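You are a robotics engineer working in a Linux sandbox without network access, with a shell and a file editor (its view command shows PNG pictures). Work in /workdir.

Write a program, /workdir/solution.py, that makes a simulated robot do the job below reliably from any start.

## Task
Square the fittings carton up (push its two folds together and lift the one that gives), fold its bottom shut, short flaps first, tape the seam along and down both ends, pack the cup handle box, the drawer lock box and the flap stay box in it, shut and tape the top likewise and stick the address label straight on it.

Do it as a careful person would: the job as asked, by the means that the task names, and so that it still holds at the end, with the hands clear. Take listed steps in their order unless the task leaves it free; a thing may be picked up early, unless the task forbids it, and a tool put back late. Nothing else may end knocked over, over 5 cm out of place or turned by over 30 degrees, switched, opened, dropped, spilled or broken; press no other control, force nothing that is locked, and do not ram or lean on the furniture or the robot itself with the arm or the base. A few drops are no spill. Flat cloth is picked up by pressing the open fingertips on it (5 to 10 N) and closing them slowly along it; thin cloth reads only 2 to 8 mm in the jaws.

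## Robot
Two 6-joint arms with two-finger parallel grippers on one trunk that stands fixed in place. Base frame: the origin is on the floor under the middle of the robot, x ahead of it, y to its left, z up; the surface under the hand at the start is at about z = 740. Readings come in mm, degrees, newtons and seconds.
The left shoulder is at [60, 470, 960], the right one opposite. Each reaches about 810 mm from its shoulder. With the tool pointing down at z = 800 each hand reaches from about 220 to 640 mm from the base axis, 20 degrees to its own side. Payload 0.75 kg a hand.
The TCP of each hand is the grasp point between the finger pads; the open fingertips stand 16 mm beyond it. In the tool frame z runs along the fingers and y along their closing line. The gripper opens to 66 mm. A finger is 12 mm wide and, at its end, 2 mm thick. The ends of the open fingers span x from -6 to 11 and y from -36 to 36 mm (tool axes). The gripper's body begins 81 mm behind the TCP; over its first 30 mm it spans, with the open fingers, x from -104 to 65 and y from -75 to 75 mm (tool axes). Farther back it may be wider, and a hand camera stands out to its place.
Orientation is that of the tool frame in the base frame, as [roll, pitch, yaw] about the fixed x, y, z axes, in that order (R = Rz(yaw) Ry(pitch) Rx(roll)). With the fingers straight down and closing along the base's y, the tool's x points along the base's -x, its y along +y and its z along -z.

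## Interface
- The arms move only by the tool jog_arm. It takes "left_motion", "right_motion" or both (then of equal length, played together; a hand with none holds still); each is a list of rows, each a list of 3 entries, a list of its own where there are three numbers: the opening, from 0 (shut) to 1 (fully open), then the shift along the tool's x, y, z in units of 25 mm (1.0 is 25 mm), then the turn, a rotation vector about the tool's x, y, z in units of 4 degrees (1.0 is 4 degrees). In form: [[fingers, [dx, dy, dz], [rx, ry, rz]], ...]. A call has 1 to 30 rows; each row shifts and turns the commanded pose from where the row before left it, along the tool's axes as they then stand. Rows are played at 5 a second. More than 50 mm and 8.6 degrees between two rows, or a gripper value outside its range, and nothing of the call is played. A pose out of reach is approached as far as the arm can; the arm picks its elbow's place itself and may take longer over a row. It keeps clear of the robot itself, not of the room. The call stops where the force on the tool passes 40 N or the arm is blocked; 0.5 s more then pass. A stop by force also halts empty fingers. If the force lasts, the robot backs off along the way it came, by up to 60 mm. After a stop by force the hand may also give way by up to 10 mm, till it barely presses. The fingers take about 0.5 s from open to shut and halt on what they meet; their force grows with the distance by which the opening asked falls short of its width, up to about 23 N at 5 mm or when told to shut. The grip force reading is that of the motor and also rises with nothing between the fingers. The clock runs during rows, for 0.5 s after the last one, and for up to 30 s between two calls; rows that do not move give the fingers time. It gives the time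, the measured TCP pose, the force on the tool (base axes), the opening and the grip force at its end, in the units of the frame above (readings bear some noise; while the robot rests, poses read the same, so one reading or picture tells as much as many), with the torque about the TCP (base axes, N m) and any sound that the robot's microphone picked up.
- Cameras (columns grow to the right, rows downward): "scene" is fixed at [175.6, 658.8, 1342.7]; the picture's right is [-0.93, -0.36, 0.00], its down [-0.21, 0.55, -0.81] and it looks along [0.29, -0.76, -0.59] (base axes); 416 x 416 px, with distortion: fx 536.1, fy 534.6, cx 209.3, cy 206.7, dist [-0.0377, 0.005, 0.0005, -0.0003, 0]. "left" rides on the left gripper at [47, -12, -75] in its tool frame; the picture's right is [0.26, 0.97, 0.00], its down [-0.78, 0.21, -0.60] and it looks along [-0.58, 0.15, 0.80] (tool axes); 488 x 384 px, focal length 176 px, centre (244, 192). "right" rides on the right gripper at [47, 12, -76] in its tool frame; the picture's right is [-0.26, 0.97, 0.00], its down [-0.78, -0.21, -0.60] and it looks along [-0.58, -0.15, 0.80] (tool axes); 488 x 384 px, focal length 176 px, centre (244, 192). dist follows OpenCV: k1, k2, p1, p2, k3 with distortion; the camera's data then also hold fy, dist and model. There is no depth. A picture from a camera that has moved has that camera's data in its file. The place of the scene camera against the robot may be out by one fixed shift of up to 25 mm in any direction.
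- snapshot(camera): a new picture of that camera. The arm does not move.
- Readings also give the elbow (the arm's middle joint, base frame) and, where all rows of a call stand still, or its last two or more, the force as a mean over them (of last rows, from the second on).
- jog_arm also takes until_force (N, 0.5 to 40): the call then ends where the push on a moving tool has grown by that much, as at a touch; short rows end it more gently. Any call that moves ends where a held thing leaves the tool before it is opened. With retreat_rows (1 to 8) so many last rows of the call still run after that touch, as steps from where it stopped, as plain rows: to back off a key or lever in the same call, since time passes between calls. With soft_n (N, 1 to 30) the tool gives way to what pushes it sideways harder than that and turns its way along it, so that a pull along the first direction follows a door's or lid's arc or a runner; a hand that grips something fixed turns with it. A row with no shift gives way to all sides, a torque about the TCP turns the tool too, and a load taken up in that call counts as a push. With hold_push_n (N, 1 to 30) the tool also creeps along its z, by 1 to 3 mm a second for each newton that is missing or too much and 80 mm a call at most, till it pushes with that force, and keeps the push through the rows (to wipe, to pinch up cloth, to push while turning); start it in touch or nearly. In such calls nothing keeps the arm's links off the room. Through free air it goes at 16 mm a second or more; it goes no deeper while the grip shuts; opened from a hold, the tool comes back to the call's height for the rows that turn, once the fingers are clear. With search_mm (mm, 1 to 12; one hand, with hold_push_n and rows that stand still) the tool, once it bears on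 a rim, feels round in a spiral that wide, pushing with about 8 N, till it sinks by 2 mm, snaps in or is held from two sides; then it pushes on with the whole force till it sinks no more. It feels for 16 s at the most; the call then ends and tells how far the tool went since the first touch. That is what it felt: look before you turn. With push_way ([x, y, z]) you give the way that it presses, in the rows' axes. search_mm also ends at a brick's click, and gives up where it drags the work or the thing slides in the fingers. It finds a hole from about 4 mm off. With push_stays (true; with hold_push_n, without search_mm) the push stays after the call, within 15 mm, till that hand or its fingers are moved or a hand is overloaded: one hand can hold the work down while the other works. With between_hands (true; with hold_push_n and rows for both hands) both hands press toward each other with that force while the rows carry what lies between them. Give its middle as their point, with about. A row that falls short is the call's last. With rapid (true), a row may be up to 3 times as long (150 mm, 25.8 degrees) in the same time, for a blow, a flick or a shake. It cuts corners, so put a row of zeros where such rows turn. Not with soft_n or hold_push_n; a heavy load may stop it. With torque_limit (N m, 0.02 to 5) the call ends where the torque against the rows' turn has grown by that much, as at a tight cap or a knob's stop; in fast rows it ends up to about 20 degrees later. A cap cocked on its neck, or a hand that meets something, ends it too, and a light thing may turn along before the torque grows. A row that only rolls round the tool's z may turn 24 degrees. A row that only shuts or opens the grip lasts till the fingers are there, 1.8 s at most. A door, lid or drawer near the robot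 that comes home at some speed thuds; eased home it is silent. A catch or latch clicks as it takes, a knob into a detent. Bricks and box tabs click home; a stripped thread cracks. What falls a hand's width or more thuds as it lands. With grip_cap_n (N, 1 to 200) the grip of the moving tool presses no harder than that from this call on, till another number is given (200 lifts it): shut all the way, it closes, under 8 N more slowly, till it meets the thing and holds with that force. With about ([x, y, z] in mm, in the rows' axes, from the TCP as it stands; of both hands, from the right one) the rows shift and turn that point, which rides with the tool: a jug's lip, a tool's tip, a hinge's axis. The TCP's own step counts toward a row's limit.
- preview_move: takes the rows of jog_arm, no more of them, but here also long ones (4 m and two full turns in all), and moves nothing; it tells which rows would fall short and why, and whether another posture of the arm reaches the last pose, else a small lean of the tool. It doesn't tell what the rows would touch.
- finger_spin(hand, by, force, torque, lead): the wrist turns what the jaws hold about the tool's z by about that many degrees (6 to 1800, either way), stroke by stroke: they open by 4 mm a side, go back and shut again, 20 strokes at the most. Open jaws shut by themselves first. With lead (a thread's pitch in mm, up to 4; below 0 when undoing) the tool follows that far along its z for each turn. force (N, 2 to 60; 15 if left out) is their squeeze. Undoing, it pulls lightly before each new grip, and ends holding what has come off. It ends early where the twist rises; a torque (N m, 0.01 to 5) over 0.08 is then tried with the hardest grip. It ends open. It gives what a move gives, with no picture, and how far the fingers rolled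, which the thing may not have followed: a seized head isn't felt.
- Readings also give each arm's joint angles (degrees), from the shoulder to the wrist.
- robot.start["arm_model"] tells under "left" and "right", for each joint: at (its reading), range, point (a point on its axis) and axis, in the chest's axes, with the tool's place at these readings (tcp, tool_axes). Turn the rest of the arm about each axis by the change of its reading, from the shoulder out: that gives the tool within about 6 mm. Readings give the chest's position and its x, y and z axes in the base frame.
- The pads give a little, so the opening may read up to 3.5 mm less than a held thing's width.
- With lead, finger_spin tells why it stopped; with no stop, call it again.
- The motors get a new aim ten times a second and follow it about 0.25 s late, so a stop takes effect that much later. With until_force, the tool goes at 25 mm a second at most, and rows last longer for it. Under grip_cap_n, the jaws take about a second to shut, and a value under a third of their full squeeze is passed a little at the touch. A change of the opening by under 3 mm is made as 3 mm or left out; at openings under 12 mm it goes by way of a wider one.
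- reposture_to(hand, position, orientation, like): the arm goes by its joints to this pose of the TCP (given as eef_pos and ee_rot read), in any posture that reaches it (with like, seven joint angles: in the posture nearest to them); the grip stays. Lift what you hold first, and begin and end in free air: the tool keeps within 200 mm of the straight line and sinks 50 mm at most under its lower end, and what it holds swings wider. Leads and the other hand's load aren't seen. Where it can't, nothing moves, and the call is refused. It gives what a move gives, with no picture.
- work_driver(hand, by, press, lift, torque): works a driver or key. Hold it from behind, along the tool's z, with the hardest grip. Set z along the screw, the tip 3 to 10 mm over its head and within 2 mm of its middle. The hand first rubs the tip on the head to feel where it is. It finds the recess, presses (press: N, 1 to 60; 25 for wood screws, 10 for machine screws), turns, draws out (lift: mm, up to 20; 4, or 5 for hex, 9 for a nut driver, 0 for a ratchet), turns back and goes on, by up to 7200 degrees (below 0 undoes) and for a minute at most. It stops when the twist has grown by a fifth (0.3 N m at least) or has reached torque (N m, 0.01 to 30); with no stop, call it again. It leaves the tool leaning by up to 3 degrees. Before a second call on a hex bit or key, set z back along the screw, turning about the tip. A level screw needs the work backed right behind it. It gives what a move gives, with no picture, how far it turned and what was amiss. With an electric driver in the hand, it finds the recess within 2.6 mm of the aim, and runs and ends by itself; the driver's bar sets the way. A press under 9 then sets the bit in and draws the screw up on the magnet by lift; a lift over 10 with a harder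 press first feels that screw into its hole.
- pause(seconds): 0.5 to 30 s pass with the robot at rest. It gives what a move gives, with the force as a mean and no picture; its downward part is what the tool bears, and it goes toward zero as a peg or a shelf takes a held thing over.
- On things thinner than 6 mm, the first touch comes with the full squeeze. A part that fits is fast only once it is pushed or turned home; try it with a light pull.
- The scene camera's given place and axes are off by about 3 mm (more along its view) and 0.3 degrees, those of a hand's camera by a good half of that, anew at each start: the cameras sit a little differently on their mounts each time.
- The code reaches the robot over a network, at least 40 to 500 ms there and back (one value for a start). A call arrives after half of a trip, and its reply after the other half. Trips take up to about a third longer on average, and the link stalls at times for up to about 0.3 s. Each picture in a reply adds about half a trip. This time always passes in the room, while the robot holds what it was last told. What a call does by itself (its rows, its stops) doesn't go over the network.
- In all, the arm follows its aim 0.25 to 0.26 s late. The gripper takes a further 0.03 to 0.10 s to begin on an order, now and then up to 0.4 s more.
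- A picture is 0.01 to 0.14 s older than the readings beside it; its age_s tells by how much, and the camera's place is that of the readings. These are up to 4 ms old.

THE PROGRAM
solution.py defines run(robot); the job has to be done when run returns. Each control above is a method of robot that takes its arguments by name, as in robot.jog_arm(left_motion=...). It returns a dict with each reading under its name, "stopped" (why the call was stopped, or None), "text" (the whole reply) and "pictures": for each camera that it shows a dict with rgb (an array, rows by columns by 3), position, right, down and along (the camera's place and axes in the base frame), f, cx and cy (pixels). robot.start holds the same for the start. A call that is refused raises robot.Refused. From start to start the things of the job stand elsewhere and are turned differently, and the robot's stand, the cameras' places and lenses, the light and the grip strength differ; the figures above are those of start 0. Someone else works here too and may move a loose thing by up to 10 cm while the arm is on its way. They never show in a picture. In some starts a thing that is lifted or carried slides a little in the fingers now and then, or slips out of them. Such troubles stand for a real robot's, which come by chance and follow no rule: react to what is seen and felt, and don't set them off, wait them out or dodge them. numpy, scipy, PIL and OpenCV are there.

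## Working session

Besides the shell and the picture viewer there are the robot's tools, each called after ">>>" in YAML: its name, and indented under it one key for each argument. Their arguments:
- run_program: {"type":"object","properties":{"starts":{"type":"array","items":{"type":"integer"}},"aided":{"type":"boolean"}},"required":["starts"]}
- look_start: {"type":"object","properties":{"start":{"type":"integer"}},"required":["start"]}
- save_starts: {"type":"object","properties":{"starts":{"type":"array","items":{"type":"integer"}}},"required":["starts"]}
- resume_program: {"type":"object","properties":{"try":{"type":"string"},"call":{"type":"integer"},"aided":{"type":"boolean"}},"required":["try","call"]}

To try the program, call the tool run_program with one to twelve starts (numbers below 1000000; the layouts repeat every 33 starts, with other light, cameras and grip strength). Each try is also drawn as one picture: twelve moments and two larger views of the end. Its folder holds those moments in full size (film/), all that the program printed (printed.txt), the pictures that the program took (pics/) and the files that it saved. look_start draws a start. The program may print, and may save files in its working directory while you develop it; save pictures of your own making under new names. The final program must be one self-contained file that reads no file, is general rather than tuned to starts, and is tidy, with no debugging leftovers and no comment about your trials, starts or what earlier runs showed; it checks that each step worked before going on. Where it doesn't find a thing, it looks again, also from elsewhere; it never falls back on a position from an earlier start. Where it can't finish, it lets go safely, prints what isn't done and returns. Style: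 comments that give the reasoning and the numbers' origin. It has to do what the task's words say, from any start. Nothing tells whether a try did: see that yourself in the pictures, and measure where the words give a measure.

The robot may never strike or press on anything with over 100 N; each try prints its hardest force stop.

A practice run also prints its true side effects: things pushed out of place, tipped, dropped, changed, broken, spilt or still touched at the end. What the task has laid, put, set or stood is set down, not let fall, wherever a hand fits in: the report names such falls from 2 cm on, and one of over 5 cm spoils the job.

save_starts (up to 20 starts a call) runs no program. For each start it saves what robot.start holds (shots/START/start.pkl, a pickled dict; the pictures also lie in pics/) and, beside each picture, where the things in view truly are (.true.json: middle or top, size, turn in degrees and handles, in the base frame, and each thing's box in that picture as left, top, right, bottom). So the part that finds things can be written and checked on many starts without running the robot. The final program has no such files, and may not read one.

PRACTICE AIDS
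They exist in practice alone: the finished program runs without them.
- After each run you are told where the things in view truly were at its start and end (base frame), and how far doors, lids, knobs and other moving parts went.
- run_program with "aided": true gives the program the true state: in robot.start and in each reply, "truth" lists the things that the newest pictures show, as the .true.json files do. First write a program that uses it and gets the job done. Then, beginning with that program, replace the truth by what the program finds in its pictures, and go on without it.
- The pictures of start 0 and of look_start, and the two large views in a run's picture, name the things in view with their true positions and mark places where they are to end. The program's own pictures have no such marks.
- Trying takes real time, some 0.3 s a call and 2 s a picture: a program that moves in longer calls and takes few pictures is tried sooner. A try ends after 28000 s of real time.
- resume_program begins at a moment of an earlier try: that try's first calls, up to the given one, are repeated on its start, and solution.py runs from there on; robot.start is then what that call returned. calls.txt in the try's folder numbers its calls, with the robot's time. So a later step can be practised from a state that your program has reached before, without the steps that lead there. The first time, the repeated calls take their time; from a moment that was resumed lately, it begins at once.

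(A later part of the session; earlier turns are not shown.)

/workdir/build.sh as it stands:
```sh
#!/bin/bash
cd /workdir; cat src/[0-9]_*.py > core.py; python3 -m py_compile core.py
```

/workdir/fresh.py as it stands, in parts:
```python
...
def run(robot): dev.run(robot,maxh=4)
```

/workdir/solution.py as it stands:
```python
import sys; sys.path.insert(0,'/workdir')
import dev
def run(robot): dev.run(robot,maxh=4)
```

>>> run_program:
  starts: [133,134,135,136]
  aided: true

```text
start 133: the program ran to its end; ended at 1119 s after 544 calls; force stops 4, the hardest at 53 N; side effects: carton gun is still touched; picture: runs/081_start133/film.png
truly, at the start (base frame, mm): fittings carton middle [460.0, -133.0, 742.0], turned -98.0 degrees; cup handle box middle [330.0, 188.0, 761.0], turned -53.0 degrees; fittings carton inside top [415.0, -127.0, 818.0], turned -98.0 degrees; drawer lock box middle [445.0, 65.0, 760.0], turned 69.0 degrees; flap stay box middle [261.0, 13.0, 757.0], turned 85.0 degrees; address label middle [530.0, 227.0, 815.0], turned -99.0 degrees; fittings carton front bottom flap middle [372.0, -121.0, 742.0], turned to 0.0 degrees (shut 90.0, open 0.0); fittings carton back bottom flap middle [352.0, -269.0, 751.0], turned to 0.0 degrees (shut 90.0, open 0.0); fittings carton left bottom flap middle [380.0, -86.0, 748.0], turned to 0.0 degrees (shut 90.0, open 0.0); fittings carton back wall middle [440.0, -281.0, 751.0], turned to 178.0 degrees (shut 90.0, open 0.0); fittings carton left wall middle [464.0, -98.0, 748.0], turned to 2.0 degrees (shut 90.0, open 0.0); fittings carton right bottom flap middle [351.0, -305.0, 744.0], turned to -0.0 degrees (shut 90.0, open 0.0); fittings carton front top flap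 middle [548.0, -144.0, 742.0], turned to 0.0 degrees (shut 90.0, open 0.0); fittings carton left top flap middle [548.0, -109.0, 748.0], turned to 0.0 degrees (shut 90.0, open 0.0); fittings carton back top flap middle [528.0, -293.0, 751.0], turned to 0.0 degrees (shut 90.0, open 0.0); leaflet middle [726.0, -93.0, 873.0], turned -89.0 degrees
truly, at the end (base frame, mm): fittings carton middle [269.0, -143.0, 866.0], turned -32.0 degrees; cup handle box middle [262.0, 231.0, 761.0], turned -89.0 degrees; fittings carton inside top [309.0, -78.0, 911.0], turned -32.0 degrees; drawer lock box middle [297.0, 359.0, 760.0], turned 94.0 degrees; flap stay box middle [351.0, 231.0, 757.0], turned 90.0 degrees; address label middle [530.0, 227.0, 815.0], turned -99.0 degrees; red tape gun middle [504.0, -607.0, 772.0], turned 17.0 degrees; label feeder middle [556.0, 223.0, 777.0], turned -99.0 degrees; fittings carton back wall middle [352.0, -14.0, 866.0], turned to 91.1 degrees (shut 90.0, open 0.0); fittings carton back bottom flap middle [336.0, -40.0, 940.0], turned to 53.3 degrees (shut 90.0, open 0.0); fittings carton left bottom flap middle [248.0, -41.0, 915.0], turned to 88.0 degrees (shut 90.0, open 0.0); fittings carton left wall middle [216.0, -20.0, 866.0], turned to 88.9 degrees (shut 90.0, open 0.0); fittings carton back top flap middle [352.0, -15.0, 778.0], turned to 1.1 degrees (shut 90.0, open 0.0); fittings carton left top flap middle [216.0, -20.0, 782.0], turned to 0.5 degrees (shut 90.0, open 0.0)
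truly, parts that move: fittings carton front bottom flap turns from 90 (shut) to 0 (open) degrees: 0 at the start, -1.5 to 90.4 on the way, 53.2 at the end; fittings carton back bottom flap turns from 90 (shut) to 0 (open) degrees: 0 at the start, -1.5 to 90.4 on the way, 53.3 at the end; fittings carton left bottom flap turns from 90 (shut) to 0 (open) degrees: 0 at the start, 0 to 160.8 on the way, 88 at the end; fittings carton back wall turns from 90 (shut) to 0 (open) degrees: 178 at the start, 45 to 178 on the way, 91.1 at the end; fittings carton left wall turns from 90 (shut) to 0 (open) degrees: 2 at the start, 2 to 135 on the way, 88.9 at the end; fittings carton right bottom flap turns from 90 (shut) to 0 (open) degrees: -0 at the start, -0 to 159.8 on the way, 88 at the end; fittings carton front top flap turns from 90 (shut) to 0 (open) degrees: 0 at the start, -1.9 to 8.1 on the way, -0.3 at the end; fittings carton left top flap turns from 90 (shut) to 0 (open) degrees: 0 at the start, 0 to 0.6 on the way, 0.5 at the end
tape: stopped in row 22 (right hand): the force on the tool passed its limit at 42 N (the readings are from after the stop); the commanded pose is now the measured one
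tape: stopped in row 22 (right hand): the force on the tool passed its limit at 42 N (the readings are from after the stop); the commanded pose is now the measured one
tape: stopped in row 22 (right hand): the force on the tool passed its limit at 53 N (the readings are from after the stop); the commanded pose is now the measured one
tape: the carton has been moved
tape: stopped in row 22 (right hand): the force on the tool passed its limit at 40 N (the readings are from after the stop); the commanded pose is now the measured one

start 134: the program ran to its end; ended at 1278 s after 832 calls; force stops 1, the hardest at 40 N; side effects: none; picture: runs/081_start134/film.png
truly, at the start (base frame, mm): fittings carton middle [302.0, -195.0, 742.0], turned -97.0 degrees; cup handle box middle [366.0, 113.0, 761.0], turned 74.0 degrees; fittings carton inside top [258.0, -189.0, 818.0], turned -97.0 degrees; drawer lock box middle [261.0, 54.0, 760.0], turned -120.0 degrees; flap stay box middle [244.0, 220.0, 757.0], turned -93.0 degrees; address label middle [506.0, 119.0, 815.0], turned -126.0 degrees; fittings carton left top flap middle [391.0, -170.0, 748.0], turned to 0.0 degrees (shut 90.0, open 0.0); fittings carton front top flap middle [390.0, -206.0, 742.0], turned to 0.0 degrees (shut 90.0, open 0.0); leaflet middle [621.0, -274.0, 873.0], turned -93.0 degrees; fittings carton left wall middle [306.0, -160.0, 748.0], turned to 2.0 degrees (shut 90.0, open 0.0); fittings carton back top flap middle [372.0, -354.0, 751.0], turned to 0.0 degrees (shut 90.0, open 0.0); fittings carton back wall middle [284.0, -344.0, 751.0], turned to 178.0 degrees (shut 90.0, open 0.0); fittings carton right top flap middle [364.0, -389.0, 744.0], turned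 to -0.0 degrees (shut 90.0, open 0.0); fittings carton left bottom flap middle [222.0, -150.0, 748.0], turned to 0.0 degrees (shut 90.0, open 0.0); label feeder middle [527.0, 104.0, 777.0], turned -126.0 degrees; fittings carton front bottom flap middle [214.0, -184.0, 742.0], turned to 0.0 degrees (shut 90.0, open 0.0)
truly, at the end (base frame, mm): fittings carton middle [303.0, -189.0, 866.0], turned -48.0 degrees; cup handle box middle [385.0, 227.0, 761.0], turned 90.0 degrees; drawer lock box middle [264.0, 345.0, 760.0], turned -90.0 degrees; flap stay box middle [282.0, 218.0, 757.0], turned -88.0 degrees; address label middle [506.0, 119.0, 815.0], turned -126.0 degrees; fittings carton right bottom flap middle [413.0, -195.0, 912.0], turned to 92.3 degrees (shut 90.0, open 0.0); fittings carton right wall middle [437.0, -224.0, 866.0], turned to 87.4 degrees (shut 90.0, open 0.0); fittings carton front bottom flap middle [332.0, -164.0, 917.0], turned to 89.9 degrees (shut 90.0, open 0.0); fittings carton right top flap middle [437.0, -224.0, 782.0], turned to 0.0 degrees (shut 90.0, open 0.0); fittings carton back bottom flap middle [394.0, -117.0, 918.0], turned to 89.1 degrees (shut 90.0, open 0.0); fittings carton front top flap middle [303.0, -189.0, 778.0], turned to 0.2 degrees (shut 90.0, open 0.0); red tape gun middle [482.0, -606.0, 769.0], turned 16.0 degrees; label feeder middle [527.0, 104.0, 777.0], turned -126.0 degrees; fittings carton back wall middle [422.0, -92.0, 866.0], turned to 92.6 degrees (shut 90.0, open 0.0); leaflet middle [621.0, -274.0, 873.0], turned -93.0 degrees; fittings carton left wall middle [289.0, -57.0, 866.0], turned to 87.4 degrees (shut 90.0, open 0.0)
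truly, parts that move: fittings carton left top flap turns from 90 (shut) to 0 (open) degrees: 0 at the start, 0 to 0 on the way, -0 at the end; fittings carton front top flap turns from 90 (shut) to 0 (open) degrees: 0 at the start, -1.4 to 3.3 on the way, 0.2 at the end; fittings carton left wall turns from 90 (shut) to 0 (open) degrees: 2 at the start, 2 to 135 on the way, 87.4 at the end; fittings carton back top flap turns from 90 (shut) to 0 (open) degrees: 0 at the start, -1.3 to 1.3 on the way, 0.1 at the end; fittings carton back wall turns from 90 (shut) to 0 (open) degrees: 178 at the start, 45 to 178 on the way, 92.6 at the end; fittings carton right top flap turns from 90 (shut) to 0 (open) degrees: -0 at the start, -0 to -0 on the way, 0 at the end; fittings carton left bottom flap turns from 90 (shut) to 0 (open) degrees: 0 at the start, 0 to 164.4 on the way, 93.6 at the end; fittings carton front bottom flap turns from 90 (shut) to 0 (open) degrees: 0 at the start, -0.8 to 90.5 on the way, 89.9 at the end
roll: reposture_to was refused: it found no way there; nothing moved
tape: stopped in row 22 (right hand): the force on the tool passed its limit at 40 N (the readings are from after the stop); the commanded pose is now the measured one
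Stopped, for too many steps have gone wrong. Not done: squaring, shutting and taping the carton's bottom, packing the flap stay box, packing the drawer lock box, packing the cup handle box, shutting and taping the top, the label.

start 135: the program ran to its end; ended at 1462 s after 954 calls; force stops 1, the hardest at 40 N; side effects: none; picture: runs/081_start135/film.png
truly, at the start (base frame, mm): fittings carton middle [366.0, -233.0, 742.0], turned 8.0 degrees; cup handle box middle [366.0, 132.0, 761.0], turned -150.0 degrees; fittings carton inside top [372.0, -277.0, 818.0], turned 8.0 degrees; drawer lock box middle [298.0, 8.0, 760.0], turned -26.0 degrees; flap stay box middle [419.0, -15.0, 757.0], turned 17.0 degrees; address label middle [500.0, 106.0, 815.0], turned -82.0 degrees; fittings carton left wall middle [332.0, -237.0, 748.0], turned to 2.0 degrees (shut 90.0, open 0.0); fittings carton left bottom flap middle [343.0, -321.0, 748.0], turned to 0.0 degrees (shut 90.0, open 0.0); fittings carton front bottom flap middle [378.0, -321.0, 742.0], turned to 0.0 degrees (shut 90.0, open 0.0); fittings carton left top flap middle [320.0, -153.0, 748.0], turned to 0.0 degrees (shut 90.0, open 0.0); fittings carton front top flap middle [354.0, -145.0, 742.0], turned to 0.0 degrees (shut 90.0, open 0.0); fittings carton back wall middle [515.0, -212.0, 751.0], turned to 178.0 degrees (shut 90.0, open 0.0); fittings carton back bottom flap middle [527.0, -300.0, 751.0], turned to 0.0 degrees (shut 90.0, open 0.0); label feeder middle [526.0, 110.0, 777.0], turned -82.0 degrees; fittings carton back top flap middle [503.0, -124.0, 751.0], turned to 0.0 degrees (shut 90.0, open 0.0); leaflet middle [753.0, -315.0, 873.0], turned -92.0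 degrees
truly, at the end (base frame, mm): fittings carton middle [413.0, -80.0, 792.0], turned -48.0 degrees; address label middle [500.0, 106.0, 815.0], turned -82.0 degrees; fittings carton right top flap middle [406.0, -186.0, 839.0], turned to 89.7 degrees (shut 90.0, open 0.0); fittings carton back top flap middle [328.0, -158.0, 844.0], turned to 89.4 degrees (shut 90.0, open 0.0); fittings carton back wall middle [299.0, -183.0, 793.0], turned to 90.2 degrees (shut 90.0, open 0.0); fittings carton right wall middle [431.0, -214.0, 793.0], turned to 89.8 degrees (shut 90.0, open 0.0); red tape gun middle [506.0, -628.0, 769.0], turned 14.0 degrees; fittings carton front top flap middle [385.0, -105.0, 843.0], turned to 90.0 degrees (shut 90.0, open 0.0); label feeder middle [526.0, 110.0, 777.0], turned -82.0 degrees; fittings carton left wall middle [281.0, -49.0, 793.0], turned to 89.8 degrees (shut 90.0, open 0.0)
truly, parts that move: fittings carton left wall turns from 90 (shut) to 0 (open) degrees: 2 at the start, 2 to 135 on the way, 89.8 at the end; fittings carton left bottom flap turns from 90 (shut) to 0 (open) degrees: 0 at the start, 0 to 159.3 on the way, 89.7 at the end; fittings carton front bottom flap turns from 90 (shut) to 0 (open) degrees: 0 at the start, -1.6 to 90.3 on the way, 89.9 at the end; fittings carton left top flap turns from 90 (shut) to 0 (open) degrees: 0 at the start, 0 to 158.1 on the way, 89.7 at the end; fittings carton front top flap turns from 90 (shut) to 0 (open) degrees: 0 at the start, -0.3 to 90.3 on the way, 90 at the end; fittings carton back wall turns from 90 (shut) to 0 (open) degrees: 178 at the start, 45 to 178 on the way, 90.2 at the end; fittings carton back bottom flap turns from 90 (shut) to 0 (open) degrees: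 0 at the start, 0 to 90.3 on the way, 89.9 at the end; fittings carton back top flap turns from 90 (shut) to 0 (open) degrees: 0 at the start, -0.9 to 90.3 on the way, 89.4 at the end
tape: stopped in row 22 (right hand): the force on the tool passed its limit at 40 N (the readings are from after the stop); the commanded pose is now the measured one
Stopped, for too many steps have gone wrong. Not done: shutting and taping the top, the label.

start 136: the program ran to its end; ended at 1505 s after 868 calls; force stops 1, the hardest at 51 N; side effects: none; picture: runs/081_start136/film.png
truly, at the start (base frame, mm): fittings carton middle [434.0, -210.0, 742.0], turned -94.0 degrees; cup handle box middle [322.0, 28.0, 761.0], turned -75.0 degrees; fittings carton inside top [389.0, -207.0, 818.0], turned -94.0 degrees; drawer lock box middle [415.0, 233.0, 760.0], turned 179.0 degrees; flap stay box middle [530.0, 33.0, 757.0], turned -15.0 degrees; address label middle [555.0, 140.0, 815.0], turned -90.0 degrees; fittings carton left bottom flap middle [351.0, -169.0, 748.0], turned to 0.0 degrees (shut 90.0, open 0.0); fittings carton front bottom flap middle [345.0, -204.0, 742.0], turned to 0.0 degrees (shut 90.0, open 0.0); fittings carton left wall middle [436.0, -175.0, 748.0], turned to 2.0 degrees (shut 90.0, open 0.0); fittings carton back bottom flap middle [335.0, -353.0, 751.0], turned to 0.0 degrees (shut 90.0, open 0.0); fittings carton back wall middle [424.0, -359.0, 751.0], turned to 178.0 degrees (shut 90.0, open 0.0); fittings carton left top flap middle [521.0, -180.0, 748.0], turned to 0.0 degrees (shut 90.0, open 0.0); fittings carton front top flap middle [522.0, -216.0, 742.0], turned to 0.0 degrees (shut 90.0, open 0.0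); fittings carton back top flap middle [512.0, -365.0, 751.0], turned to 0.0 degrees (shut 90.0, open 0.0); label feeder middle [581.0, 140.0, 777.0], turned -90.0 degrees; red tape gun middle [454.0, -566.0, 769.0], turned 10.0 degrees
truly, at the end (base frame, mm): fittings carton middle [284.0, -205.0, 866.0], turned -41.0 degrees; fittings carton inside top [334.0, -147.0, 911.0], turned -41.0 degrees; flap stay box middle [394.0, 334.0, 757.0], turned -91.0 degrees; address label middle [555.0, 140.0, 815.0], turned -90.0 degrees; fittings carton right bottom flap middle [393.0, -196.0, 913.0], turned to 89.7 degrees (shut 90.0, open 0.0); fittings carton left bottom flap middle [280.0, -102.0, 913.0], turned to 89.7 degrees (shut 90.0, open 0.0); fittings carton right wall middle [421.0, -222.0, 866.0], turned to 87.4 degrees (shut 90.0, open 0.0); fittings carton front bottom flap middle [309.0, -176.0, 917.0], turned to 89.8 degrees (shut 90.0, open 0.0); fittings carton left wall middle [252.0, -76.0, 866.0], turned to 87.4 degrees (shut 90.0, open 0.0); fittings carton back bottom flap middle [364.0, -122.0, 918.0], turned to 88.8 degrees (shut 90.0, open 0.0); fittings carton back wall middle [389.0, -93.0, 866.0], turned to 92.6 degrees (shut 90.0, open 0.0); fittings carton right top flap middle [421.0, -223.0, 782.0], turned to -0.4 degrees (shut 90.0, open 0.0); fittings carton left top flap middle [252.0, -76.0, 782.0], turned to -0.0 degrees (shut 90.0, open 0.0); fittings carton front top flap middle [284.0, -205.0, 778.0], turned to -0.1 degrees (shut 90.0, open 0.0); fittings carton back top flap middle [389.0, -93.0, 778.0], turned to 0.1 degrees (shut 90.0, open 0.0); label feeder middle [581.0, 140.0, 777.0], turned -90.0 degrees
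truly, parts that move: fittings carton left bottom flap turns from 90 (shut) to 0 (open) degrees: 0 at the start, 0 to 162 on the way, 89.7 at the end; fittings carton front bottom flap turns from 90 (shut) to 0 (open) degrees: 0 at the start, -1.5 to 90.3 on the way, 89.8 at the end; fittings carton left wall turns from 90 (shut) to 0 (open) degrees: 2 at the start, 2 to 135 on the way, 87.4 at the end; fittings carton back bottom flap turns from 90 (shut) to 0 (open) degrees: 0 at the start, -1.5 to 90.3 on the way, 88.8 at the end; fittings carton back wall turns from 90 (shut) to 0 (open) degrees: 178 at the start, 45 to 178 on the way, 92.6 at the end; fittings carton left top flap turns from 90 (shut) to 0 (open) degrees: 0 at the start, 0 to 0 on the way, -0 at the end; fittings carton front top flap turns from 90 (shut) to 0 (open) degrees: 0 at the start, -0.5 to 3.7 on the way, -0.1 at the end; fittings carton back top flap turns from 90 (shut) to 0 (open) degrees: 0 at the start, -1.4 to 1.9 on the way, 0.1 at the end
park: there is nothing under the fingertips
tape: the right hand can't reach [ 673. -417. 1150.]
tape: the thing has left the fingers
tape: stopped in row 23 (right hand): the force on the tool passed its limit at 51 N (the readings are from after the stop); the commanded pose is now the measured one
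```

```bash
cd /workdir; cat > sm.sh <<'EOF'
#!/bin/bash
# sm.sh run... : one-line step history + hitches
for r in "$@"; do for d in $(ls -d /workdir/runs/${r}*); do echo "$(basename $d): $(grep '^== \(CP\|STEP\|HITCH\|stopped\)\|Traceback\|Error' $d/log.txt | sed -E "s/== CP ([0-9]+).*/\1/; s/== STEP /:/; s/== HITCH Hitch\((.*)\)/ !!\1 /; s/fold_//; s/_flaps//" | cut -c1-120 | tr '\n' ' ' | sed 's/ :/:/g')"; done; done
EOF
chmod +x sm.sh; ./sm.sh 081 082 083 084
```

```text
081_start133: 124:square 138:square 163:roll 176:short 190:long 202:long 219:tape  !!'stopped in row 22 (right hand): the force on the tool passed its limit at 42 N (the readings are from after the stop 290:tape 301:tape  !!'stopped in row 22 (right hand): the force on the tool passed its limit at 42 N (the readings are from after the stop 366:tape 377:tape  !!'stopped in row 22 (right hand): the force on the tool passed its limit at 53 N (the readings are from after the stop 443:tape  !!'the carton has been moved'  458:tape 469:tape  !!'stopped in row 22 (right hand): the force on the tool passed its limit at 40 N (the readings are from after the stop == stopped 
081_start134: 88:square 102:square 129:roll  !!'reposture_to was refused: it found no way there; nothing moved'  140:roll 153:short 170:long 182:long 199:tape  !!'stopped in row 22 (right hand): the force on the tool passed its limit at 40 N (the readings are from after the stop 253:tape 264:tape 275:tape 286:tape 297:tape 308:tape 319:tape 330:tape 341:tape 352:tape 363:tape 374:tape 385:tape 396:tape 407:tape 418:tape 429:tape 440:tape 451:tape 462:tape 473:tape 484:tape 495:tape 506:tape 517:tape 528:tape 539:tape 550:tape 561:tape 572:tape 583:tape 594:tape 605:tape 616:tape 627:tape 638:tape 649:tape 660:tape 671:tape 682:tape 693:tape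 704:tape 715:tape 726:tape 737:tape 748:tape 759:tape 770:tape 781:tape 792:tape 803:tape 814:tape  !!'too many steps have gone wrong'  
081_start135: 81:square 99:square 113:square 128:square 154:roll 167:short 181:long 193:long 210:tape  !!'stopped in row 22 (right hand): the force on the tool passed its limit at 40 N (the readings are from after the stop 263:tape 274:tape 285:tape 337:roll 345:roll 356:roll 369:roll 381:pack 394:pack 422:pack 428:pack 456:pack 462:pack 487:pack 493:short 502:long 514:long 531:tape 586:tape 594:tape 605:tape 616:tape 627:tape 638:tape 649:tape 660:tape 671:tape 682:tape 693:tape 704:tape 715:tape 726:tape 737:tape 748:tape 759:tape 770:tape 781:tape 792:tape 803:tape 814:tape 825:tape 836:tape 847:tape 858:tape 869:tape 880:tape 891:tape 902:tape 913:tape 924:tape 935:tape  !!'too many steps have gone wrong'  
081_start136:  !!'there is nothing under the fingertips'  95:square 111:square 138:roll 151:short 166:long 178:long 195:tape  !!"the right hand can't reach [ 673. -417. 1150.]"  256:tape  !!'the thing has left the fingers'  275:tape  !!'stopped in row 23 (right hand): the force on the tool passed its limit at 51 N (the readings are from after the stop 307:tape 318:tape 329:tape 340:tape 351:tape 362:tape 373:tape 384:tape 395:tape 406:tape 417:tape 428:tape 439:tape 450:tape 461:tape 472:tape 483:tape 494:tape 505:tape 516:tape 527:tape 538:tape 549:tape 560:tape 571:tape 582:tape 593:tape 604:tape 615:tape 626:tape 637:tape 648:tape 659:tape 670:tape 681:tape 692:tape 703:tape 714:tape 725:tape 736:tape 747:tape 758:tape 769:tape 780:tape 791:tape 802:tape 813:tape 824:tape 835:tape 846:tape 857:tape  !!'too many steps have gone wrong'  == stopped ls: cannot access '/workdir/runs/082*': No such file or directory
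ls: cannot access '/workdir/runs/083*': No such file or directory
ls: cannot access '/workdir/runs/084*': No such file or directory
```

```bash
cd /workdir; cat lg.sh; cat sl.sh; cat sm.sh; cat rs.sh; wc -l src/*
```

```text
#!/bin/bash
# lg.sh [run] [first] [count] : condensed log
d=$(ls -d /workdir/runs/${1:-[0-9]}* | sort | tail -1); cat $d/log.txt | sed 's/  */ /g; s/\[ /[/g; s/\. / /g; s/\.\]/]/g; s/ o66//g' | cut -c1-150 | tail -n +${2:-1} | head -${3:-60}; echo "($(wc -l < $d/log.txt) lines)"
#!/bin/bash
# sl.sh [run] : only steps, finds, hitches
d=$(ls -d /workdir/runs/${1:-[0-9]}* | sort | tail -1); grep -v "^#\|still_there 1" $d/log.txt | sed 's/  */ /g; s/\[ /[/g; s/\. / /g; s/\.\]/]/g' | sed -E "s/ (back|front|left|right)B=(90|89)//g; s/ (left|right)W=[0-9]+//g" | cut -c1-170 | tail -n +${2:-1} | head -${3:-60}
#!/bin/bash
# sm.sh run... : one-line step history + hitches
for r in "$@"; do for d in $(ls -d /workdir/runs/${r}*); do echo "$(basename $d): $(grep '^== \(CP\|STEP\|HITCH\|stopped\)\|Traceback\|Error' $d/log.txt | sed -E "s/== CP ([0-9]+).*/\1/; s/== STEP /:/; s/== HITCH Hitch\((.*)\)/ !!\1 /; s/fold_//; s/_flaps//" | cut -c1-120 | tr '\n' ' ' | sed 's/ :/:/g')"; done; done
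#!/bin/bash
# rs.sh run call [extra args] : make solution.py resume
cd /workdir; ./build.sh; cat > solution.py <<F
import sys; sys.path.insert(0,'/workdir')
import dev
def run(robot): dev.run(robot,resume=('$1',$2),${3:-maxh=0})
F
  362 src/1_motion.py
  207 src/2_sight.py
  288 src/3_things.py
  281 src/4_job.py
  324 src/5_carton.py
  178 src/6_tape.py
  242 src/7_run.py
 1882 total
```

```bash
cd /workdir; cat src/6_tape.py; cat dev.py
```

```text
HANDLE = 24.0   # the gun's handle, between the jaws
# Where the gun is picked up. Nearer by, the leaning hand would touch the robot;
# turned less, the wrist would have to pass through straight.
STAND = Gun(410, -650, 15)


class Taper(Folder):
    """The tape gun, in the right hand."""

    # Where the fingertips are on the gun, in its axes. The hand leans towards the head, so that the gun
    # can hang from it; from a grip straight across the handle it would swing down and creep out.
    usual_grasp = grasp = np.array([41.0, 0, -18]), lean(X, 45, camera_up=True)

    def see_gun(self):
        arm, gun = self.right, self.gun
        views = self.look({arm: self.vantage(arm, point(gun, TABLE) + 70 * heading(gun.yaw), gun.yaw, 0, 230)})
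        try:
            self.gun = find_gun(views, gun)
        except Hitch:
            self.gun = find_gun(self.sweep(arm))

    def shift_gun(self, goal):
        """Draws the gun over the table by its handle, unless it lies near enough to the goal."""
        def on(gun, up, gap):
            return Aim(point(gun, TABLE + 8 + up) + 35 * heading(gun.yaw), lean(heading(gun.yaw), 0), gap)

        arm = self.right
        for _ in range(4):
            self.see_gun()
            if size(np.subtract(self.gun, goal)[:2]) < 15 and abs(wrap(self.gun.yaw - goal.yaw)) < 8:
                return
            self.body.enter({arm: [on(self.gun, 130, JAWS), on(self.gun, 0, JAWS), on(goal, 0, JAWS), on(goal, 120, JAWS)]})
            self.approach({arm: on(self.gun, 55, JAWS)})
            self.gun = find_gun(self.pictures(arm), self.gun)
            self.move({arm: on(self.gun, 0, JAWS)}, 15)
            self.grip(arm)
            self.move({arm: on(goal, 1, 0)}, 12, 5, holding=HANDLE)
            self.gun = goal
            self.grip(arm, JAWS)
            self.move({arm: on(goal, 120, JAWS)})
        raise Hitch("the tape gun won't lie where it should")

    def gun_at(self, p, R, gap=0):
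        return Aim(p + R @ self.grasp[0], R @ self.grasp[1], gap)

    def roller_at(self, p, way, angle, push=np.zeros(3)):
        """The roller's middle at p, rolling along `way`; at -90 degrees the gun hangs straight down."""
        R = frame(np.cross(Z, way), way * cos(angle) + Z * sin(angle))
        aim = self.gun_at(p - R @ ROLLER, R)
        return aim._replace(push=push, at=p - aim.p)

    def raising(self, gun):
        """Up by the handle while the head stays on the table, then low over it and round towards the carton."""
        p, R = gun.pose()
        head = point(p + R[:, 0] * 248, TABLE)
        swing = [self.gun_at(head + Q @ (p - head) + Z * min(angle, 3) - R[:, 0] * max(1.5 * angle - 30, 0), Q @ R)
                 for angle in range(0, 61, 10) for Q in [turn(R[:, 1], angle)]]
        return swing, [swing[-1].moved(30 * Z - 20 * R[:, 0])] + [
            self.roller_at(np.array([x, y, z]), heading(way), angle)
            for x, y, z, way, angle in ((480, -540, 790.0, -30, -80), (440, -480, 800.0, 30, -90), (450, -400, 800.0, 90, -90))]

    def reaching(self, gun):
        grip, way = self.gun_at(*gun.pose(), JAWS), heading(gun.yaw)
        return [Aim(grip.p + 110 * Z + 35 * way, lean(way, 20, camera_up=True), JAWS), grip.moved(35 * Z), grip]

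    def take_gun(self):
        arm = self.right
        self.grasp = self.usual_grasp
        self.shift_gun(STAND)
        above, near, grip = self.reaching(self.gun)
        self.body.enter({arm: [above, near, grip, *sum(self.raising(self.gun), [])]})
        self.approach({arm: near}, mm=20)
        self.move({arm: grip}, 10, rest=2)
        self.grip(arm)
        demand(abs(self.body.gap(arm) - HANDLE + 2) < 5, "the tape gun isn't in the jaws")
        (p, R), (tips, axes) = self.gun.pose(), self.body.pose(arm)
        self.grasp = (tips - p) @ R * (1, 0, 1), R.T @ grip.R
        swing, carry = self.raising(self.gun)
        self.move({arm: swing[1:]}, 15, 4, holding=HANDLE)
        arm.load = 3.5, (np.array([120, 15, 0]) - self.grasp[0]) @ self.grasp[1]   # its weight is mostly the roll's
        self.move({arm: carry}, 30, 6, holding=HANDLE)

    def check_grasp(self):
        self.grasp = find_grasp(*self.pictures(self.right), *self.body.pose(self.right), self.grasp)

    def lay_gun_down(self):
        """If it has slid in the jaws it is laid so much farther out, so that the hand ends where it began."""
        arm = self.right
        with suppress(Hitch):
            self.check_grasp()
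        x, y, _ = point(self.gun, 0) + heading(self.gun.yaw) * max(self.usual_grasp[0][0] - self.grasp[0][0], 0)
        self.gun = self.gun._replace(x=x, y=y)
        swing, carry = self.raising(self.gun)
        self.move({arm: carry[::-1]}, 30, 6, holding=HANDLE)
        arm.load = 0.0, np.zeros(3)
        self.move({arm: swing[::-1]}, 15, 4, holding=HANDLE)
        self.grip(arm, JAWS)
        self.move({arm: self.reaching(self.gun)[1::-1]})

    def taping(self, carton):
        """The left hand holds the flaps shut, at first astride the seam and then beside it. The roller, 12 in radius,
        runs up one end wall, along the seam and down the other; the tape takes hold from about 5 N on. The gun leans
        more and more ahead, so that the roller meets the far wall and the blade stays off the tape."""
        u, n, top = carton.u, carton.n, carton.top

        def astride(up, force=0):
            return Aim(top + 80 * u + up * Z, lean(-u, 40), JAWS, -force * Z)

        def beside(up, force=0, along=20, across=52):
            return Aim(top + along * u + across * n + up * Z, lean(heading(carton.yaw + 115), 55), 0, -force * Z)

        def roll(*stations):
            return {self.right: [self.roller_at(top + along * u + up * Z, u, angle, force * (u * cos(way) + Z * sin(way)))
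                                 for along, up, angle, force, way in stations]}

        return [({self.left: [astride(65)]}, 35),
                (roll((-170, -58, -90, 0, 0), (-137, -58, -90, 0, 0)), 15),
                ({self.left: [astride(40, 5), astride(20, 12), astride(10, 12)]}, 8),
                (roll((-124, -58, -90, 0, 0), (-120, -58, -90, 8, 0)), 4),
                (roll((-120, -20, -90, 8, 0), (-120, -8, -90, 8, 0)), 8),
                # The push eases at the corner, or the roller would shoot over it and the blade cut.
                (roll((-122, -2, -90, 5, 0), (-124, 6, -90, 3, 0), (-123, 15, -90, 2, 0), (-117, 14, -90, 2, -45), (-112, 12, -90, 8, -90)), 4),
                (roll((-20, 12, -90, 8, -90)), 10),
                ({self.left: [astride(10), astride(60), beside(90, 0, 100, 90), beside(25)]}, 30),
                ({self.left: [beside(4, 12)]}, 8),
                (roll((30, 12, -115, 8, -90), (80, 12, -145, 8, -90)), 16),
                (roll((100, 12, -145, 8, -90), (122, 10, -145, 6, -90), (124, -8, -145, 8, 180)), 5),
                (roll((124, -47, -145, 8, 180)), 5),
                # Tipping the gun back brings the blade onto the tape.
                (roll(*((124, -50, angle, 7, 180) for angle in (-136, -130, -124, -116))), 8),
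                (roll((150, -50, -116, 0, 0), (160, 50, -100, 0, 0), (-170, 50, -90, 0, 0)), 30),
                ({self.left: [beside(4), beside(90, 0, 60, 100)]}, 30)]

    def run_tape(self, carton):
        """The gun gives in the jaws, so after each stretch the roller is fed in by as much as it has overshot."""
        arm, shift = self.right, np.zeros(3)
        self.check_grasp()
        script = self.taping(carton)
        demand(self.fits(script), "the tape gun has slid too far in the jaws")
        self.approach({arm: script[1][0][arm][-1]})
        demand(still_there(self.pictures(self.left), carton), "the carton has been moved")
        self.guesses = carton._replace(long_left=90, long_right=90), carton
        for plan, mm in script[2:]:
            if arm not in plan:
                self.move(plan, mm, 4)
                continue
            first, last = plan[arm][0], plan[arm][-1]
            shift = shift * (Z if first.push[2] < -1 else 1)
            self.move({arm: [aim.moved(shift) for aim in plan[arm]]}, mm, 4, holding=HANDLE)
            for _ in range(4 * (size(last.push) > 7.5)):
                beyond = self.body.lag(arm) @ unit(last.push)
                if abs(beyond) < 1.5:
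                    break
                shift = shift + beyond * unit(last.push)
                self.move({arm: last.moved(shift)}, 4, holding=HANDLE)

    def tape(self):
        if self.in_place([self.taping], (355, -115), 135):
            arm, carton, self.guesses = self.right, self.carton, (self.carton,)
            self.rest(*self.arms)
            self.take_gun()
            script = self.taping(carton)
            try:
                self.approach(script[0][0])
                self.approach(script[1][0], holding=HANDLE)
                self.run_tape(carton)
            except Hitch:
                if self.body.gap(arm) > HANDLE - 9:
                    self.rest(self.left)
                    clear = self.taping(carton)[-2][0][arm][-1]
                    self.move({arm: [Aim(point(arm.aim.p, arm.aim.p[2] + 60) - arm.aim.push * 3, arm.aim.R), clear]}, 15, holding=HANDLE)
                    self.lay_gun_down()
                raise
            self.lay_gun_down()
            carton = self.see()
            self.taped = carton.long_left > 80 and min(tape_seen(self.views, carton)) > 0.8
"""development harness around core.py: logs calls, pictures, truth; checkpoints for resume"""
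import sys,os,pickle,glob,traceback,time
sys.path.insert(0,'/workdir')
import numpy as np, cv2, core
np.set_printoptions(precision=1,suppress=True,linewidth=160)
LOG=None; TAP=None
def say(*a):
    global LOG
    if LOG is None: LOG=open('log.txt','w',buffering=1)
    print(*a,file=LOG)
class Tap:
    def __init__(s,robot,n=0):
        global TAP; TAP=s
        s.robot=robot; s.start=robot.start; s.Refused=robot.Refused; s.n=n; s.truth={}; s.fresh={}; s.out=open('calls.pkl','wb'); s.note('start',{},s.start); s.body=None
        os.makedirs('my',exist_ok=True)
    def note(s,name,k,r):
        s.fresh={t['name']:t for t in r.get('truth') or []}; s.truth.update(s.fresh)
        pickle.dump((s.n,name,k,r),s.out); s.out.flush()
    def __getattr__(s,name):
        def f(**k):
            try: r=getattr(s.robot,name)(**k)
            except s.Refused as e: say('   REFUSED',name,e); raise
            s.n+=1; s.note(name,k,r)
            if name=='snapshot': cv2.imwrite(f"my/{s.n:03d}_{k['camera']}.png",r['pictures'][k['camera']]['rgb'][:,:,::-1])
            if r.get('stopped'): say('   STOP',r['stopped'][:110])
            for key in r:
                if 'out of reach' in key or key=='heard': say('  ',key[:24],r[key])
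            return r
        return f
def line(b,arms,tag=''):
    r=b.reply
    say(f"#{TAP.n} {tag}t{r['clock']:.0f}",' | '.join(f"{a.name[0]} {a.aim.p.round().astype(int)} e{b.lag(a).round().astype(int)} F{np.round(r.get(a.name+'_mean force',r[a.name+'_wrist_force'])).astype(int)} o{b.gap(a):.0f}" for a in arms))
_move=core.Body.move
def move(s,plan,*a,**k):
    try: return _move(s,plan,*a,**k)
    finally: line(s,list(plan))
core.Body.move=move
def load(run):
    d=run if os.path.isdir(run) else glob.glob(f'/workdir/runs/{run}*')[0]; f=open(d+'/calls.pkl','rb'); L=[]
    while True:
        try: L.append(pickle.load(f))
        except EOFError: return L

# ---- job harness
def tstate():
    o=[]
    if not TAP: return ""
    for n,t in sorted(TAP.fresh.items()):
        if 'now' in t: o.append(n.replace('fittings carton ','').replace(' flap','').replace(' bottom','B').replace(' top','T').replace(' wall','W')+'=%g'%round(t['now']))
    t=TAP.fresh.get('fittings carton inside')
    return (f"in{np.round(t['top']).astype(int)} {t['yaw']:.0f} " if t else '')+' '.join(x for x in o if not x.endswith(('=0','=-0')))
def logged(name,extra=None):
    f=getattr(core,name)
    def g(*a,**k):
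        try: r=f(*a,**k)
        except core.Hitch as e: say('  ',name,'FAILED',e,AGREE[-1:]); overlay(name); raise
        say('  ',name,np.round(np.array(r,float),1),extra(a,r) if extra else ''); overlay(name); return r
    setattr(core,name,g)
def tr(n):
    t=TAP and TAP.truth.get(n); return f"true {t['handles'][0] if 'handles' in t else t['centre']} {t['yaw']} {t.get('tilt')}" if t else ''
AGREE=[]
_ag=core.Match.agreement
LASTM=[]
def ag(s,n): r=_ag(s,n); AGREE.append(r); LASTM[:]=[s,n]; return r
def overlay(name):
    if not LASTM or not TAP: return
    m,n=LASTM; ims=[]
    for v,l in list(zip(m.views,m.layers))[:4]:
        a=v.rgb[:,:,::-1].copy(); cv2.drawContours(a,cv2.findContours(v.outline(*m.shape(n)),cv2.RETR_LIST,cv2.CHAIN_APPROX_NONE)[0],-1,(0,255,0),1)
        ims.append(np.vstack([a[::1],cv2.cvtColor(((l+1)*127).astype(np.uint8),cv2.COLOR_GRAY2BGR)]))
    cv2.imwrite(f'my/ov_{TAP.n:03d}_{name}.jpg',np.hstack(ims)); LASTM.clear()
core.Match.agreement=ag
REF=[]
_rf=core.Match.refine
def rf(s,g,*a,**k): r=_rf(s,g,*a,**k); REF.append((r-np.array(g,float))[:3].round(1)); return r
core.Match.refine=rf
last=lambda:'agree %.2f '%AGREE[-1]
logged('find_carton',lambda a,r:last()+tstate()); logged('find_box',lambda a,r:last()+a[1]+' '+tr(core.BOX_NAMES[a[1]])); logged('find_gun',lambda a,r:last()+tr('red tape gun'))
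logged('find_feeder',lambda a,r:last()+tr('label feeder')); logged('find_table'); logged('calibrate'); logged('still_there',lambda a,r:last()+str(REF[-1]))
_fg=core.find_grasp
def fg(*a):
    try: r=_fg(*a)
    except core.Hitch: say('   find_grasp FAILED',AGREE[-1:]); overlay('grasp'); raise
    R=a[2]@r[1].T; say('   find_grasp',r[0].round(1),core.rotation_vector(r[1]@core.Taper.usual_grasp[1].T).round(1),last(),'handle',(a[1]-R@r[0]).round(),tr('red tape gun')); overlay('grasp'); return r
core.find_grasp=fg
for n in ('label_skew','label_on_feeder','tape_seen'):
    if hasattr(core,n): logged(n,lambda a,r,n=n:(last() if AGREE else '')+tr('address label' if 'label' in n else 'red tape gun'))
def checkpoint(job,tag):
    b=job.body; r=b.robot; b.robot=None; reply=b.reply; b.reply={k:v for k,v in reply.items() if k!='pictures'}; views=job.__dict__.pop('views',None)
    os.makedirs('cp',exist_ok=True); pickle.dump(job,open(f'cp/{TAP.n}.pkl','wb')); b.robot=r; job.views=views
    say(f'== CP {TAP.n} {tag} t{reply["clock"]:.0f}')
_next=core.Job.next_step; SEEN=[]
def next_step(s):
    checkpoint(s,''); r=_next(s); say('== STEP',r and r.__name__)
    SEEN.append(r and r.__name__)
    if r and (r.__name__ in STOP or TAP.n>LIMIT or (MAXH<3 and SEEN[-7:]==[r.__name__]*7)): raise SystemExit
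    return r
next_step.__name__='next_step'; core.Job.next_step=next_step
_wd=core.Hands.withdraw; HITCHES=[]
def withdraw(s):
    say('== HITCH',repr(sys.exc_info()[1])); HITCHES.append(1)
    if len(HITCHES)>MAXH: raise SystemExit
    _wd(s)
core.Hands.withdraw=withdraw
STOP=(); LIMIT=10**6; MAXH=3
def run(robot,resume=None,stop=(),maxh=3,limit=10**6,then=None):
    global STOP,MAXH,LIMIT; STOP,MAXH,LIMIT=stop,maxh,limit
    try:
        if resume:
            job=pickle.load(open(glob.glob(f'/workdir/runs/{resume[0]}*/cp/{resume[1]}.pkl')[0],'rb')); job.body.robot=Tap(robot,resume[1])
            then(job) if then else job.finish()
        else: core.run(Tap(robot))
    except SystemExit: say('== stopped')
    except Exception: say(traceback.format_exc()[-600:])
```

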